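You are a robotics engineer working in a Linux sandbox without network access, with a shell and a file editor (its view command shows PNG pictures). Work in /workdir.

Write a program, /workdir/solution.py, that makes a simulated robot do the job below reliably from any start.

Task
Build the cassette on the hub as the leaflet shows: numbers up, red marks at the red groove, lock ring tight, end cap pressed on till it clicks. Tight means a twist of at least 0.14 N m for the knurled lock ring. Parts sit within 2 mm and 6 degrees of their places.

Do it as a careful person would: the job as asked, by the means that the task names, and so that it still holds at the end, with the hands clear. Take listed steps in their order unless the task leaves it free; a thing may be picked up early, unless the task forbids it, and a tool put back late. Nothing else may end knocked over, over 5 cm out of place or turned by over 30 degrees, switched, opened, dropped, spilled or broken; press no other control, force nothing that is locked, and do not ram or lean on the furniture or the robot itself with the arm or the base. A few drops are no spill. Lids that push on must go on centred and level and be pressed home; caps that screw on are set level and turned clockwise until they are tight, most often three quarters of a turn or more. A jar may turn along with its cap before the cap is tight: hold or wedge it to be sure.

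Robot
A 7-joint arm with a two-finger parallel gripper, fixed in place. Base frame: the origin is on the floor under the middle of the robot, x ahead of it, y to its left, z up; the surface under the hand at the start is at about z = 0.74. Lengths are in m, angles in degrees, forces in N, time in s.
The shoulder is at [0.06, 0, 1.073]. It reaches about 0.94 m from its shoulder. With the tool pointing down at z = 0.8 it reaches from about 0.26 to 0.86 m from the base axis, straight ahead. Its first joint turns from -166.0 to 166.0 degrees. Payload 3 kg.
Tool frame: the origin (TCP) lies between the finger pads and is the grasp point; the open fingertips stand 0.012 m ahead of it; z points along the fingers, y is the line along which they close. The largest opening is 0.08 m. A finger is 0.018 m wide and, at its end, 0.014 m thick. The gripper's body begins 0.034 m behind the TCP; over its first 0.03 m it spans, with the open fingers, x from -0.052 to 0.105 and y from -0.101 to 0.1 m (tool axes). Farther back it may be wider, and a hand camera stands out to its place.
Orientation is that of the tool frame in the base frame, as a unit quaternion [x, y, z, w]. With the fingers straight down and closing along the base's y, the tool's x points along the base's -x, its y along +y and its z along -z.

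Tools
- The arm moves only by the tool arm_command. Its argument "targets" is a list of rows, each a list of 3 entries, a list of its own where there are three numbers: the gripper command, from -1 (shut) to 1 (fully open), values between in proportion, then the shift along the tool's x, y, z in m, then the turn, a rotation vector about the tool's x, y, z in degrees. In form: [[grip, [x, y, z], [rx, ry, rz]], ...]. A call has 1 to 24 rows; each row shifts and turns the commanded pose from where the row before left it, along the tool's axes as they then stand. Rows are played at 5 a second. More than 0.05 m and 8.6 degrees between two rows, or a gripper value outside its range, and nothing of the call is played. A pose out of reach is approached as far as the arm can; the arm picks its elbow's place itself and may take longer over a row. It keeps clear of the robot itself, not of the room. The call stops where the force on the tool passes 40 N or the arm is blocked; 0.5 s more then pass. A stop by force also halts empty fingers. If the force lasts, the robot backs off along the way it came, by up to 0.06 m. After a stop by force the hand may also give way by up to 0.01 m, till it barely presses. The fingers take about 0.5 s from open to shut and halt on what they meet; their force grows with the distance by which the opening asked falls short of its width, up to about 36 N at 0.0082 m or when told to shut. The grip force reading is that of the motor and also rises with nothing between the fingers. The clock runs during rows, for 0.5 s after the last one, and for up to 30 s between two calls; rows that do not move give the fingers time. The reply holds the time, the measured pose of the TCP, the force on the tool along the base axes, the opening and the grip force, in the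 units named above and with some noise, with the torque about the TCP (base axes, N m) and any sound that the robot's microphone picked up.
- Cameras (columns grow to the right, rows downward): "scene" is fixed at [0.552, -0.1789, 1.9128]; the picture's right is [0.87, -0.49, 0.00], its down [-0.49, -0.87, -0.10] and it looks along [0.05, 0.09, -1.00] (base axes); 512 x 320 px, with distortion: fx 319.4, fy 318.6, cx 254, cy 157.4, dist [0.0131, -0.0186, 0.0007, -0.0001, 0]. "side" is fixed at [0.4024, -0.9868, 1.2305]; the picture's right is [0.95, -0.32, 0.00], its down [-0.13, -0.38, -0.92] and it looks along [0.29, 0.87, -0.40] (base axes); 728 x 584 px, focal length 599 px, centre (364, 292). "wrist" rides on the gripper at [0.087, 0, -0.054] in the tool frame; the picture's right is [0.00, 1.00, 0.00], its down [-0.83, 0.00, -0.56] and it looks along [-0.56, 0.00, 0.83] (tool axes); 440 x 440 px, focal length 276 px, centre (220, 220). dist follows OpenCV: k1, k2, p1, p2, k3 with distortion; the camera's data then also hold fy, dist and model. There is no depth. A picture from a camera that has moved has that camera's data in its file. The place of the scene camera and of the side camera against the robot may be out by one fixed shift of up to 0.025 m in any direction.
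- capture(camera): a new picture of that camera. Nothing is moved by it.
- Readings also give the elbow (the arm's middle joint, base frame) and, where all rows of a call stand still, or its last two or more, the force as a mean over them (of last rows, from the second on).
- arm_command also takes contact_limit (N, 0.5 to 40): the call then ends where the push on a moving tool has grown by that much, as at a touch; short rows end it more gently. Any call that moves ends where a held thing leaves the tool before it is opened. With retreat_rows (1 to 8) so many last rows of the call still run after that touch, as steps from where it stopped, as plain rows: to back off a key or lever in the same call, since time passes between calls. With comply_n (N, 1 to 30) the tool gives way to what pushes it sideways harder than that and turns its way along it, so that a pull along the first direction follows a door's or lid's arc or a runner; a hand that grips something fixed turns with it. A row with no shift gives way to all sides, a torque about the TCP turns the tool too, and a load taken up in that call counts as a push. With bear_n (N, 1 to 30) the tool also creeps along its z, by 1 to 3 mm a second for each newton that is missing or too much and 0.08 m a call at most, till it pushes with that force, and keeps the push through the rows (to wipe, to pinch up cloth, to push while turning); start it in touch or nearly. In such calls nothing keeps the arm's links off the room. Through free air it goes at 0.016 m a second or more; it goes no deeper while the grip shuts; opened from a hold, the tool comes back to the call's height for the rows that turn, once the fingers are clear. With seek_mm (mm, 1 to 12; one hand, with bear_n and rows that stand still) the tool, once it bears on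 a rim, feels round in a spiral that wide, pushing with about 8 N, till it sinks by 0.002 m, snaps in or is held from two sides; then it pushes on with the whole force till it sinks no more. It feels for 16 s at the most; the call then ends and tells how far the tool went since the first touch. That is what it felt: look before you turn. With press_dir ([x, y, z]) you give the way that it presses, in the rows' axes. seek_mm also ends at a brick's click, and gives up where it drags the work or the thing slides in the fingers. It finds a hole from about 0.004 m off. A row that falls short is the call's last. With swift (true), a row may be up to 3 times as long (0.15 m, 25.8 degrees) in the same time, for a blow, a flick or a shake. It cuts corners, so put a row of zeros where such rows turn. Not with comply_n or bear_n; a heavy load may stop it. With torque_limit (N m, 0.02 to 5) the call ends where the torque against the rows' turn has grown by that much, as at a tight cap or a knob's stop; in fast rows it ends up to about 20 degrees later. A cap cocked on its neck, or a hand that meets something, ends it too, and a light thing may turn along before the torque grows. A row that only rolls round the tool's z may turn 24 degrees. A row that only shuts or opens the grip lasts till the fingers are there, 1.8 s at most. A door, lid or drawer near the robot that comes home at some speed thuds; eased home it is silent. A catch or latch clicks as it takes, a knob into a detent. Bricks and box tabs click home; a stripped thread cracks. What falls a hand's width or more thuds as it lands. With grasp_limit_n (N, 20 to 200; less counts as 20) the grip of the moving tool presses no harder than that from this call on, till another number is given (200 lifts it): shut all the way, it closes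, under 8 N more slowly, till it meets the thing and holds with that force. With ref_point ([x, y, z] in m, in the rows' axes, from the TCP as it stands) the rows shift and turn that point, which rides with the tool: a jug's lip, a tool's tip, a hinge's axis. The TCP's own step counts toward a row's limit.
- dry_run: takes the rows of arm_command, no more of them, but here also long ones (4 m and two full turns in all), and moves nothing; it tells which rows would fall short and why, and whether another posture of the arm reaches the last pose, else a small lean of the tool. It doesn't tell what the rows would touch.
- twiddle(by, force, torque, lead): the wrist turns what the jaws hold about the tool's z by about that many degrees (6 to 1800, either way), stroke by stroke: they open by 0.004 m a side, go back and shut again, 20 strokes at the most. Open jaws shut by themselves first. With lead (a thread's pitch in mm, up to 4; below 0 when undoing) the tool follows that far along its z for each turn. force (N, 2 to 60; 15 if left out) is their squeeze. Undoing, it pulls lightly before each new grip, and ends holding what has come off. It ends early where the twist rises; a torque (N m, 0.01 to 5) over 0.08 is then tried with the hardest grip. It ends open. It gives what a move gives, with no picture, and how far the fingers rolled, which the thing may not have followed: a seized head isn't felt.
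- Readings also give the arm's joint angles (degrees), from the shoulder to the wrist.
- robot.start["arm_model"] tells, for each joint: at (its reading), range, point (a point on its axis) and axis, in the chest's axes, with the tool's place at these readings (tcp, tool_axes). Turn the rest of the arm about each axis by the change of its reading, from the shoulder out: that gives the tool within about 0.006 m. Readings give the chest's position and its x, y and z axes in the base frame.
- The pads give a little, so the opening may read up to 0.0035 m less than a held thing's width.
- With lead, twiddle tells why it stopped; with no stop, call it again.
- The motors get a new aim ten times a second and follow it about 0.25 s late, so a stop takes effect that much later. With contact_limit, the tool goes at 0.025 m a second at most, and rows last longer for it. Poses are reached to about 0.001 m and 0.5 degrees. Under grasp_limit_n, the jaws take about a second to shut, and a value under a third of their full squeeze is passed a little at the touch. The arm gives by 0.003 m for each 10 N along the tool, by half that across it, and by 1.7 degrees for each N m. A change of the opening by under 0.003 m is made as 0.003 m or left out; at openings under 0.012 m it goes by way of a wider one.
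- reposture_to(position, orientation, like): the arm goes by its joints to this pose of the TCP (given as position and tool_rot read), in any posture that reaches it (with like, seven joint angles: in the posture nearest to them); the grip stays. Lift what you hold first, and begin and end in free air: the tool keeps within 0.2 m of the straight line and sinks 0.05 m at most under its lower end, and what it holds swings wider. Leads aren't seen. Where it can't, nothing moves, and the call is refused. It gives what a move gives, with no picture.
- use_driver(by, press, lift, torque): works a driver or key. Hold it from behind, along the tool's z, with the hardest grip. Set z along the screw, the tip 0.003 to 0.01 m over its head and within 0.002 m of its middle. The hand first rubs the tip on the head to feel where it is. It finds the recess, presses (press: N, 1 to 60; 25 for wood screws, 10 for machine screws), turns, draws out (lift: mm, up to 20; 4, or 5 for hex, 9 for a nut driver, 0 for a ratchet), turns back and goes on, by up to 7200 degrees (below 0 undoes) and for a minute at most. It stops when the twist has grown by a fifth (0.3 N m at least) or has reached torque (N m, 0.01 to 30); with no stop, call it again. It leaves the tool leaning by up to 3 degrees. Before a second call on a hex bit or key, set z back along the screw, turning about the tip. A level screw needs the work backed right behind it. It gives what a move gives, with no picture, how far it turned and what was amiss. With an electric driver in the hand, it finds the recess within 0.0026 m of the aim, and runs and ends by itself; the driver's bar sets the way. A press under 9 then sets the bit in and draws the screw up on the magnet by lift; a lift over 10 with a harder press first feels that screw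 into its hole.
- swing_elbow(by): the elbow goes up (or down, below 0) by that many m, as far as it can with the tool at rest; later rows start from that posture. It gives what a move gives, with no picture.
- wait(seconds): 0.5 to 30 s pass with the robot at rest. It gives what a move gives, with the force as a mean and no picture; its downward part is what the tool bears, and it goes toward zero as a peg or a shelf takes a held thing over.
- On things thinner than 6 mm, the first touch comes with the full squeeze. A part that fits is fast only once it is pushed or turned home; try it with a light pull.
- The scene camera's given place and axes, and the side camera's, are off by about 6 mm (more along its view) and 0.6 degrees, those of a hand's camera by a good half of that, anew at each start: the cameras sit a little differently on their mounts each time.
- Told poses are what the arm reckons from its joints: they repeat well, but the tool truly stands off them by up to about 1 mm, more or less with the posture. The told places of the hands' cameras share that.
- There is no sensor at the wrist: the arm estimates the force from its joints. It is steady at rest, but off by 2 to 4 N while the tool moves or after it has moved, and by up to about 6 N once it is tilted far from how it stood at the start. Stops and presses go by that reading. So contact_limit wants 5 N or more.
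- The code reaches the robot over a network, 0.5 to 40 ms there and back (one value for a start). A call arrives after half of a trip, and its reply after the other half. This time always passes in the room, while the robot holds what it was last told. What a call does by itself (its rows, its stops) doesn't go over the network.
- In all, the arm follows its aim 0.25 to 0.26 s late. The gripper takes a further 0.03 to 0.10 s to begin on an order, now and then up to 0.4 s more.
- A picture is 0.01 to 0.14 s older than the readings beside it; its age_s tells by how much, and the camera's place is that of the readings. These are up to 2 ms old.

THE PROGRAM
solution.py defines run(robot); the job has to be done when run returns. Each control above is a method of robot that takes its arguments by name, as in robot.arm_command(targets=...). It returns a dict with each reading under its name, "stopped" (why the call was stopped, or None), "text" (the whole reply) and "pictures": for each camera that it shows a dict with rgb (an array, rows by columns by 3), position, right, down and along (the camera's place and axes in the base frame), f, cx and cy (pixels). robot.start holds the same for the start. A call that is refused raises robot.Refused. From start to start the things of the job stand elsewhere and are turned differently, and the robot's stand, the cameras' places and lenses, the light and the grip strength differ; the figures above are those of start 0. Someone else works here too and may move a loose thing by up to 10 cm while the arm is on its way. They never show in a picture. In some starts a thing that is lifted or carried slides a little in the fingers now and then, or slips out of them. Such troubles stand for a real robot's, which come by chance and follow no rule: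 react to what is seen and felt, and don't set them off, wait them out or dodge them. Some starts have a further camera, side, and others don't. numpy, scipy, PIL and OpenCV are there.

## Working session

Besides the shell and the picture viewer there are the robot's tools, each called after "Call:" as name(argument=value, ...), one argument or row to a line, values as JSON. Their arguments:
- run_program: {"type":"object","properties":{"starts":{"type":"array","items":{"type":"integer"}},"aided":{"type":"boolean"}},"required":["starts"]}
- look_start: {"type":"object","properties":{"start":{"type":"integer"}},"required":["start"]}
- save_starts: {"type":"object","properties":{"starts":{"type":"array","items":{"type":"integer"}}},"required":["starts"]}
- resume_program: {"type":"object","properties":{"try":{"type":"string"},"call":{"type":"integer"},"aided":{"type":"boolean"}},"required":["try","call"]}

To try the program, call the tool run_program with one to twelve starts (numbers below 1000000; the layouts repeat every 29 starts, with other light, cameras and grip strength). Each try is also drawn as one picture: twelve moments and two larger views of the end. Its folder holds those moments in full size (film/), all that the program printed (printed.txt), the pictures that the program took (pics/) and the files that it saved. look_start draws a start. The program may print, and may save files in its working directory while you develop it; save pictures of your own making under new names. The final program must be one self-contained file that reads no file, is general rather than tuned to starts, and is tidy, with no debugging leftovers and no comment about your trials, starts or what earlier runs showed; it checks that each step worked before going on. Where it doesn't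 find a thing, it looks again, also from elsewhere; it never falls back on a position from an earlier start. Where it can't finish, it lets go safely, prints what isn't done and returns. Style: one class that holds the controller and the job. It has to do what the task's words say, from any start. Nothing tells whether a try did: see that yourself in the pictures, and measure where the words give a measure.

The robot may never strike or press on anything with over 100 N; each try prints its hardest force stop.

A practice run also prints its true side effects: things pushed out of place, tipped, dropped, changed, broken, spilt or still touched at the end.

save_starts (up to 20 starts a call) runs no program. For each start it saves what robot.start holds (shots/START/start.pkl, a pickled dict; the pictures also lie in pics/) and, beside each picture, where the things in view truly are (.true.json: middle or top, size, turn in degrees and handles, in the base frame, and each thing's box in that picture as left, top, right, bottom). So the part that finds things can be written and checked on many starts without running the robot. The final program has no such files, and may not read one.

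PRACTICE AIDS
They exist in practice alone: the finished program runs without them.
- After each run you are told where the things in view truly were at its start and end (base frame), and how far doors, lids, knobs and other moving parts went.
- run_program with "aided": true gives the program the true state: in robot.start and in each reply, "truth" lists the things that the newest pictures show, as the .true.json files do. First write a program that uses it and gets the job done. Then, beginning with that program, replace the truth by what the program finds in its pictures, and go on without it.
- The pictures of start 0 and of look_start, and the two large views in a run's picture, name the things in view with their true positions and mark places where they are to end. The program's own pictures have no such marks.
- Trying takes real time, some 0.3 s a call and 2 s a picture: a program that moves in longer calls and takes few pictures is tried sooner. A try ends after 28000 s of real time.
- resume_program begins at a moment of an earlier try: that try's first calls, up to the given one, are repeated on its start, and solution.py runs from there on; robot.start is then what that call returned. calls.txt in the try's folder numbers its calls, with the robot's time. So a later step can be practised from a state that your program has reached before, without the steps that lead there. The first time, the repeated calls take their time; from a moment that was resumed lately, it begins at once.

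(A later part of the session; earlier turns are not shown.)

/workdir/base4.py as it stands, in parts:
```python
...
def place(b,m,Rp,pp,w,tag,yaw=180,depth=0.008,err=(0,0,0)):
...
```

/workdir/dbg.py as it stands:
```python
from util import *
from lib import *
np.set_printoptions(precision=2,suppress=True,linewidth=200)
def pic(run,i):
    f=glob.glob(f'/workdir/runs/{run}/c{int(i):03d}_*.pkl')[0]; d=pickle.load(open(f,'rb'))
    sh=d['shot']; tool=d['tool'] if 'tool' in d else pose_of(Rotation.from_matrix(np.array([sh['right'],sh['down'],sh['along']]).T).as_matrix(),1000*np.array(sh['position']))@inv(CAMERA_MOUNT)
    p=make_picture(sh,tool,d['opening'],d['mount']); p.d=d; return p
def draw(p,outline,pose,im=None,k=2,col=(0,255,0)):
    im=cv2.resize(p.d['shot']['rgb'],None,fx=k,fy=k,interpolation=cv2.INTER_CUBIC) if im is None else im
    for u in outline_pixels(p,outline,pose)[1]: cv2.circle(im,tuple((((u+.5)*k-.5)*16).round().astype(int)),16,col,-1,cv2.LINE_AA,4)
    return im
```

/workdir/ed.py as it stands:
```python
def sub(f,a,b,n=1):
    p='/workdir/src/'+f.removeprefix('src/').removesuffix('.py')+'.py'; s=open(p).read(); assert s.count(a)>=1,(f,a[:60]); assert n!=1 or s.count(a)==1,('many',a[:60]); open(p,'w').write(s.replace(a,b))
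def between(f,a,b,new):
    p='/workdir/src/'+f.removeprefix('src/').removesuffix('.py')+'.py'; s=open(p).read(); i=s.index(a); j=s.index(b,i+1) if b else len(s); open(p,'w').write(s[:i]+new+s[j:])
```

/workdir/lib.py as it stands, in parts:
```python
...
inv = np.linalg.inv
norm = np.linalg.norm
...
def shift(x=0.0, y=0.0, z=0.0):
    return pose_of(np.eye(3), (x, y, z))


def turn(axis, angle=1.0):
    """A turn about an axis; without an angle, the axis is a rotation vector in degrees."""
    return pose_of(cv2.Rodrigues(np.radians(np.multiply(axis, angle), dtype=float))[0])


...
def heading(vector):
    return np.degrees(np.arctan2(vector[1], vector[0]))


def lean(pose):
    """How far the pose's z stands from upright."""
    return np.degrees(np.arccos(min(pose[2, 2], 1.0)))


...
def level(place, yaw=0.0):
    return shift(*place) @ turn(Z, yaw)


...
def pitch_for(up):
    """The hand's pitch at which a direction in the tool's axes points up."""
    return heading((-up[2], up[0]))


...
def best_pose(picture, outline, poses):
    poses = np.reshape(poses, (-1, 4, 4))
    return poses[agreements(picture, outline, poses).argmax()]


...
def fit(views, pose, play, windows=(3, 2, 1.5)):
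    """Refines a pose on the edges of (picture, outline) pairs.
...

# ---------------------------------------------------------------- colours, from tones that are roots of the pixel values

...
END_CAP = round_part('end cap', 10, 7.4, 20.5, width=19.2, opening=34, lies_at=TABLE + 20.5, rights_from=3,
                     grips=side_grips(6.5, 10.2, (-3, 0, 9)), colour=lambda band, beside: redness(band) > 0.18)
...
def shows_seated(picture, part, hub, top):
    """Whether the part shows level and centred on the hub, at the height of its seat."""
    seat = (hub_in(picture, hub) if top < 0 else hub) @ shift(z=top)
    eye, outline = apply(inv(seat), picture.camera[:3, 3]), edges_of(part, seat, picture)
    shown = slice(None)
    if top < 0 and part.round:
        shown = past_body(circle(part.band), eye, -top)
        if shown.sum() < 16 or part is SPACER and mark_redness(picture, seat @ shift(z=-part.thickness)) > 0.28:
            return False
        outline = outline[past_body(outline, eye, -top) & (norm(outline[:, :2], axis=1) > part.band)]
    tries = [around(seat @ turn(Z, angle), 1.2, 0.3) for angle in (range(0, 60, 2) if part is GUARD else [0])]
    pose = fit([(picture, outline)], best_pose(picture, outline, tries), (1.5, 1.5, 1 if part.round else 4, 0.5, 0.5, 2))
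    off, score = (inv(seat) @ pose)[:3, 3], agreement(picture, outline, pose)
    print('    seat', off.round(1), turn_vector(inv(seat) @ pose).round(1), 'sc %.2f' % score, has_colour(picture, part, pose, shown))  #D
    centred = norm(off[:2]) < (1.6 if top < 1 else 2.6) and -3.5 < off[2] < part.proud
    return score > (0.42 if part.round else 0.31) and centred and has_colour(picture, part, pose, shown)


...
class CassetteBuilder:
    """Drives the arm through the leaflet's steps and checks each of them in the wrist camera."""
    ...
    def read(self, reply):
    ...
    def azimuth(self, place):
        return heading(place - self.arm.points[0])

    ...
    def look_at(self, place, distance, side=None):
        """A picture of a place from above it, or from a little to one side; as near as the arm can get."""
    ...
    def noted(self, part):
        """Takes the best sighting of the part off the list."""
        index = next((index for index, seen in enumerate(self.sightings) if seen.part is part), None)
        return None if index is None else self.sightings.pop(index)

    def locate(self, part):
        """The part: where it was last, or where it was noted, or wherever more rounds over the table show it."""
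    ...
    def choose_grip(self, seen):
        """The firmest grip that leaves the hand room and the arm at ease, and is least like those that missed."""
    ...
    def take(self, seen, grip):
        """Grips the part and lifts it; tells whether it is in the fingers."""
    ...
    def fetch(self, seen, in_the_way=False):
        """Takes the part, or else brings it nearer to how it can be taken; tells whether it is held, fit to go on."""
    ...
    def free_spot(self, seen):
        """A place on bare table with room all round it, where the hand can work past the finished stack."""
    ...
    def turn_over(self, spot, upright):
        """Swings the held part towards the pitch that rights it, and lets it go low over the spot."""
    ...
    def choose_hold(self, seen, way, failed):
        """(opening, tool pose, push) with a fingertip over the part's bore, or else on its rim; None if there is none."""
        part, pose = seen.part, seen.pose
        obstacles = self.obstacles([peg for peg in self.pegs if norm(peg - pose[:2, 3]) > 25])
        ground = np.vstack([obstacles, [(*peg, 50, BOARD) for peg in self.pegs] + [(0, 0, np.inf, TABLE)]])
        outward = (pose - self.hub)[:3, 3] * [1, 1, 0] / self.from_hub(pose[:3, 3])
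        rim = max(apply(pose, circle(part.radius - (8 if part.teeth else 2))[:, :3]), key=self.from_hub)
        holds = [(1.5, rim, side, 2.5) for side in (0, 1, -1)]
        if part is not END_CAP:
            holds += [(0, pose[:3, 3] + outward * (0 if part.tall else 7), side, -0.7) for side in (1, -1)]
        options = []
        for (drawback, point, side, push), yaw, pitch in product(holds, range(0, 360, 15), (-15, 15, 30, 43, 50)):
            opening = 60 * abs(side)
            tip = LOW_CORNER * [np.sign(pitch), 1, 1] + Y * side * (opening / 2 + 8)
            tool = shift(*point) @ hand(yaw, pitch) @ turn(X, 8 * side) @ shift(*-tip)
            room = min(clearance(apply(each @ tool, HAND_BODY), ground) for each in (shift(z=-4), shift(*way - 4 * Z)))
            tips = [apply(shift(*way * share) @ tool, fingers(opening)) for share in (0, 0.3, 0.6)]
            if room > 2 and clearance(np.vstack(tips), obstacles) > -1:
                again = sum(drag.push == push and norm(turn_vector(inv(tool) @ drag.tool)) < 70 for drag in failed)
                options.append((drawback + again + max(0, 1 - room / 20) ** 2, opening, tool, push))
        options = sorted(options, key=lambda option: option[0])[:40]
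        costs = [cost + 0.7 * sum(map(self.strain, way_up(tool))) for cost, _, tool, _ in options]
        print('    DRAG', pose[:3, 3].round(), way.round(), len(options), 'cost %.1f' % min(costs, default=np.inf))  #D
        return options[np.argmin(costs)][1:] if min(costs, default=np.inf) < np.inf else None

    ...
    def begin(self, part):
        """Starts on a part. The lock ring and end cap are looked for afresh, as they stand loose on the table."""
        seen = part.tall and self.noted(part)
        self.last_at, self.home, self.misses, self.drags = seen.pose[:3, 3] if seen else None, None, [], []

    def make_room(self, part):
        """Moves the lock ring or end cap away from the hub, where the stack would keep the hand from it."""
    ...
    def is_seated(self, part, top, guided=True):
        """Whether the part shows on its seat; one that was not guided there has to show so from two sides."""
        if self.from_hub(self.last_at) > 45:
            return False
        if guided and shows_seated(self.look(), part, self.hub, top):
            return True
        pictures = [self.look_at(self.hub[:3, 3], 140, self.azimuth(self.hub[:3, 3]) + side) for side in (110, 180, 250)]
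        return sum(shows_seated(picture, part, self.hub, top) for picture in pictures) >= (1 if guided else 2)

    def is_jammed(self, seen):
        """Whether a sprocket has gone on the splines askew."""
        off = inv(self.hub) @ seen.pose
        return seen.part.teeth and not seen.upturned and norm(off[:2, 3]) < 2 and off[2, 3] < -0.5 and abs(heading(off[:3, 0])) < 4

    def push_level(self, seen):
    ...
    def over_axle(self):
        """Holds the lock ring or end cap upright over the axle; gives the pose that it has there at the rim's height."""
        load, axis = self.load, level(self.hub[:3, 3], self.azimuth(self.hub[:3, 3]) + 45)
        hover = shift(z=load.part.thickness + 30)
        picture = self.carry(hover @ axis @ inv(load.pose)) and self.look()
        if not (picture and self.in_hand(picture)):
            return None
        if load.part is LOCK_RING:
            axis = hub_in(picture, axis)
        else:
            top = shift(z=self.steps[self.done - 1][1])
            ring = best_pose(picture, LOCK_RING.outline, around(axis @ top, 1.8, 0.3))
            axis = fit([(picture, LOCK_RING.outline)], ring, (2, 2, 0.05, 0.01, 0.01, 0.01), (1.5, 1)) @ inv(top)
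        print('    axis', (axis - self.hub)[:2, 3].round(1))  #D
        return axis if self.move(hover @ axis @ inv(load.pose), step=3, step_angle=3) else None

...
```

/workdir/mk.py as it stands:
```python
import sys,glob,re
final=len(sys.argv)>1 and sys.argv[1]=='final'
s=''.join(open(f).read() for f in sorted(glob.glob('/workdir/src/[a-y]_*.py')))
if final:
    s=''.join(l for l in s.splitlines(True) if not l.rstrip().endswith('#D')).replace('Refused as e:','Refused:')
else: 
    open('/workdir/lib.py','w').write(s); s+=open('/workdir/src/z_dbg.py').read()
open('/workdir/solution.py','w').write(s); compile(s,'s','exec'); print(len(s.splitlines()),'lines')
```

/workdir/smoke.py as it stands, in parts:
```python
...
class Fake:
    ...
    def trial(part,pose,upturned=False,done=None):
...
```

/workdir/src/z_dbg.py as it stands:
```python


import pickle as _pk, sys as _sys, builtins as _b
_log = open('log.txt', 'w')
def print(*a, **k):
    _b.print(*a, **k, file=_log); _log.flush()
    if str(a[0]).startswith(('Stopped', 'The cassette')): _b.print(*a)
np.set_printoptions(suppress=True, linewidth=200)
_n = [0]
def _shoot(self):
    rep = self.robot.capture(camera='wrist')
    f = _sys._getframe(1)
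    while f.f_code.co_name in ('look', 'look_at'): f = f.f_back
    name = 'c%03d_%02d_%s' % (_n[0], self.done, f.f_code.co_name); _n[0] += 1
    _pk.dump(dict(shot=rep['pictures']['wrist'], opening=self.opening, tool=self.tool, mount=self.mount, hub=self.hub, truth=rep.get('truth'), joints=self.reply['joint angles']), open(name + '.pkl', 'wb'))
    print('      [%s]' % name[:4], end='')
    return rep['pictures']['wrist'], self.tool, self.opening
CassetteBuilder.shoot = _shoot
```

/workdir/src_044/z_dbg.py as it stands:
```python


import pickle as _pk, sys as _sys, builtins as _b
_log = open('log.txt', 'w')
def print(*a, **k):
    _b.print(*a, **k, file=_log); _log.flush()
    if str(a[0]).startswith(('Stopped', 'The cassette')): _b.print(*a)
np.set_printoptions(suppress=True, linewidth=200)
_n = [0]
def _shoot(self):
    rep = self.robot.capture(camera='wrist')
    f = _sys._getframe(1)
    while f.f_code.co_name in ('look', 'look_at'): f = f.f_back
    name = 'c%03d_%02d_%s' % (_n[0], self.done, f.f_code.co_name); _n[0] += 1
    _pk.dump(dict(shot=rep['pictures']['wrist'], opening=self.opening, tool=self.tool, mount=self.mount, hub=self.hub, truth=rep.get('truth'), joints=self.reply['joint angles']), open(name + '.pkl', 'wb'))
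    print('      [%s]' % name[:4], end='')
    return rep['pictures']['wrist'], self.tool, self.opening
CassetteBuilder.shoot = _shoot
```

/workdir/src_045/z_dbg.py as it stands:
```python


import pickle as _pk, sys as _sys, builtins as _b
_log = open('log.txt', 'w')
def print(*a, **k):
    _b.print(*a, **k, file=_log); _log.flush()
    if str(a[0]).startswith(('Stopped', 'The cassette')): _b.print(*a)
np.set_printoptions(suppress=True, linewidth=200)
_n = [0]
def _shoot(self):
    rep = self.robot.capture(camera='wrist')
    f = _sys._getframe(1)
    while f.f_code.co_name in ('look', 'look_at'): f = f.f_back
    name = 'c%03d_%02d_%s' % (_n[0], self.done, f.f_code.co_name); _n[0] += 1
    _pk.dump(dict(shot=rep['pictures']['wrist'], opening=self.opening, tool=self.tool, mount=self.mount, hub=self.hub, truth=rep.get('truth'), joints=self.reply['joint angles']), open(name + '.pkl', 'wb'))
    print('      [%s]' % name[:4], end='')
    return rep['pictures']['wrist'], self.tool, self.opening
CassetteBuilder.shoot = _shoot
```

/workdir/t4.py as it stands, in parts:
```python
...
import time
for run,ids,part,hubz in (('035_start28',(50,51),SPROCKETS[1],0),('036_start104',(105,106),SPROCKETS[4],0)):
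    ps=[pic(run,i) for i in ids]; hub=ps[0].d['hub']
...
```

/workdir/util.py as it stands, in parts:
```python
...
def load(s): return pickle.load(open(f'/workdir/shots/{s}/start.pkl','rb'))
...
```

```bash
cd /workdir && cat > e7.py <<'E'
from ed import *
sub('c_out',"colours, from tones that are roots of the pixel values","colours, from tones (roots of the pixel values)")
sub('e_find',"""    pose = fit([(picture, outline)], best_pose(picture, outline, tries), (1.5, 1.5, 1 if part.round else 4, 0.5, 0.5, 2))
""","""    play = 1.5, 1.5, 1 if part.round else 4, 0.5, 0.5, 2
    pose = fit([(picture, outline)], best_pose(picture, outline, tries), play)
""")
sub('g_job','''"""(opening, tool pose, push) with a fingertip over the part's bore, or else on its rim; None if there is none."""''','''"""(opening, tool pose, push) with a fingertip over the part's bore or else on its rim, or None."""''')
sub('g_job',"""        pictures = [self.look_at(self.hub[:3, 3], 140, self.azimuth(self.hub[:3, 3]) + side) for side in (110, 180, 250)]
""","""        middle = self.hub[:3, 3]
        pictures = [self.look_at(middle, 140, self.azimuth(middle) + side) for side in (110, 180, 250)]
""")
sub('g_job',"""        return seen.part.teeth and not seen.upturned and norm(off[:2, 3]) < 2 and off[2, 3] < -0.5 and abs(heading(off[:3, 0])) < 4
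""","""        on_splines = norm(off[:2, 3]) < 2 and off[2, 3] < -0.5 and abs(heading(off[:3, 0])) < 4
        return seen.part.teeth and not seen.upturned and on_splines
""")
sub('g_job','''"""Holds the lock ring or end cap upright over the axle; gives the pose that it has there at the rim's height."""''','''"""Holds the lock ring or end cap upright over the axle; gives the axle's pose at the height of the rim."""''')
E
python3 e7.py; python3 mk.py final; awk 'length>120{print FILENAME": "FNR": "$0}' solution.py
cat > src/inject3.txt <<'E'


# practice only: stand the end cap on its other end first, in some starts
_make_room = CassetteBuilder.make_room
def _mr(self, part):
    _make_room(self, part)
    if part is not END_CAP or int(self.robot.start['pictures']['wrist']['rgb'].sum()) % 2: return
    grips = part.grips
    try:
        seen = self.noted(part); seen.upturned = True; spot = self.free_spot(seen); seen.upturned = False
        part.grips = [g for g in grips if abs(pitch_for(inv(g[1])[:3, 2]) + 20) < 1]
        if not self.take(seen, self.choose_grip(seen)): raise RuntimeError('no take')
        self.turn_over(spot, pitch_for(self.load.pose[:3, 2]) + 90)
        seen = self.locate(part)
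        print('    INJECT laid', seen.pose[:3, 2].round(2), 'top was', _up[0].round(2))
        if seen.pose[:3, 2] @ _up[0] > 0: seen.pose = seen.pose @ shift(z=-part.thickness) @ turn(X, 180); seen.pose = seen.pose @ turn(Z, heading(seen.pose[2, :2]))
        part.grips = [g for g in grips if pitch_for(inv(g[1])[:3, 2]) > 50]
        self.fetch(seen)
        seen = self.locate(part)
        print('The cassette test: cap inverted, lean', round(lean(seen.pose)))
    except Exception as e:
        import traceback; print('    INJECT failed', traceback.format_exc())
    part.grips = grips
    _make_room(self, part)
CassetteBuilder.make_room = _mr
_up = [None]
_jaws = CassetteBuilder.jaws
def _jw(self, opening):
    if self.load: _up[0] = (self.tool @ self.load.pose)[:3, 2]
    _jaws(self, opening)
CassetteBuilder.jaws = _jw
E
python3 mk.py && cat > sm2.py <<'E'
import sys; sys.argv=['x','036_start104','zzz']
src=open('/workdir/smoke.py').read()
exec(src)
import lib
ns=vars(lib); exec(open('/workdir/src/inject3.txt').read().replace('% 2: return','% 1: return'),ns)
b.sightings=list(sl); b.done=0
n=[0]; _s=b.search
def search(part,place):
    n[0]+=1; s=_s(part,place)
    if n[0]==2: s.pose=level(np.r_[place[:2],750],40)@turn(Y,90)@shift(z=10.25)
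    return s
b.search=search
b.begin(END_CAP); b.make_room(END_CAP)
for yaw in range(0,180,45):
    for at in ([400,0,750],[330,-100,750]):
        trial(END_CAP,level(at,yaw)@turn(Y,90)@shift(z=10.25)@turn(Z,180))
E
python3 sm2.py 2>&1 | grep -v "down\|op 1\|carry" | cut -c1-180
```

```text
1585 lines
1650 lines
  stock [('spo', 784, 308, 0.93), ('23T', 629, 144, 0.79), ('29T', 774, 142, 0.73), ('18T', 643, 354, 0.7), ('14T', 591, 254, 0.69), ('32T', 741, -265, 0.69), ('16T', 609, -212, 0.
  grip end cap cost 0.09 depth 10.0 room 27 36.0 yaw -45 pitch -0
    spot [458.  33. 740.] room 60.0
  grip end cap cost 7.30 depth 20.5 room 28 56.1 yaw 40 pitch -110
    spot [ 418. -107.  740.] room 86.0
    FLIP [ 418. -107.  775.] yaw -255 pitch -20 67 70 cost 1.9
    spot [ 418. -107.  740.] room 86.0
  grip end cap cost 1.76 depth 11.4 room 23 51.6 yaw 105 pitch -20
    FLIP [ 418. -107.  775.] yaw -255 pitch -20 67 70 cost 2.4
    INJECT laid [0. 0. 1.] top was [-0.26  0.96  0.05]
  NOGRIP end cap 0
    DRAG [ 419. -109.  740.] [ 8. 44.  0.] 40 cost 1.6
      tool [ 406. -110.  754.] yaw -15 pitch 15 0 2.5
      dragged [ 7.9 44.3  0. ] -14.5 [0, 0, 0]
The cassette test: cap inverted, lean 0
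== end cap [410.   0. 750.] lean 90 False
  grip end cap cost 8.20 depth 16.9 room 3 95.8 yaw 180 pitch 70
    spot [ 418. -107.  740.] room 86.0
    FLIP [ 418. -107.  775.] yaw -255 pitch -20 67 70 cost 3.3
   -> False 5.2s
== end cap [ 340. -100.  750.] lean 90 False
  grip end cap cost 11.11 depth 16.9 room 29 145.4 yaw 180 pitch 70
    spot [ 408. -117.  740.] room 86.0
    FLIP [ 408. -117.  775.] yaw 90 pitch -20 67 70 cost 2.6
   -> False 6.3s
== end cap [407.   7. 750.] lean 90 False
  grip end cap cost 8.84 depth 22.2 room 37 88.5 yaw 45 pitch -90
    spot [ 418. -107.  740.] room 86.0
    FLIP [ 418. -107.  810.] yaw -120 pitch -0 87 90 cost 2.2
   -> False 5.7s
== end cap [337. -93. 750.] lean 90 False
  NOGRIP end cap 4
    DRAG [337. -93. 750.] [ 42. -15.   0.] 40 cost 1.8
      tool [330. -87. 765.] yaw -0 pitch 30 0 2.5
      dragged [ 42.3 -15.4   0. ] -14.5 [0, 0, 0]
   -> False 7.7s
== end cap [400.  10. 750.] lean 90 False
  grip end cap cost 7.03 depth 20.5 room 28 79.4 yaw 90 pitch -110
    spot [ 418. -107.  740.] room 86.0
    FLIP [ 418. -107.  775.] yaw -255 pitch -20 67 70 cost 2.7
   -> False 6.2s
== end cap [330. -90. 750.] lean 90 False
  grip end cap cost 11.22 depth 20.5 room 29 129.4 yaw 90 pitch -110
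    spot [ 408. -107.  740.] room 88.0
    FLIP [ 408. -107.  775.] yaw 90 pitch -20 67 70 cost 2.0
   -> False 5.2s
== end cap [393.   7. 750.] lean 90 False
  grip end cap cost 6.78 depth 20.5 room 25 88.2 yaw 135 pitch -110
    spot [ 418. -107.  740.] room 86.0
    FLIP [ 418. -107.  775.] yaw -255 pitch -20 67 70 cost 3.0
   -> False 4.8s
== end cap [323. -93. 750.] lean 90 False
  grip end cap cost 10.97 depth 20.5 room 29 145.9 yaw 135 pitch -110
    spot [ 408. -117.  740.] room 88.0
    FLIP [ 408. -117.  775.] yaw 90 pitch -20 67 70 cost 2.3
   -> False 4.3s
```

```bash
cd /workdir && python3 mk.py && cat src/inject3.txt >> solution.py && python3 -c "compile(open('solution.py').read(),'s','exec')"
```

```text
1650 lines
```

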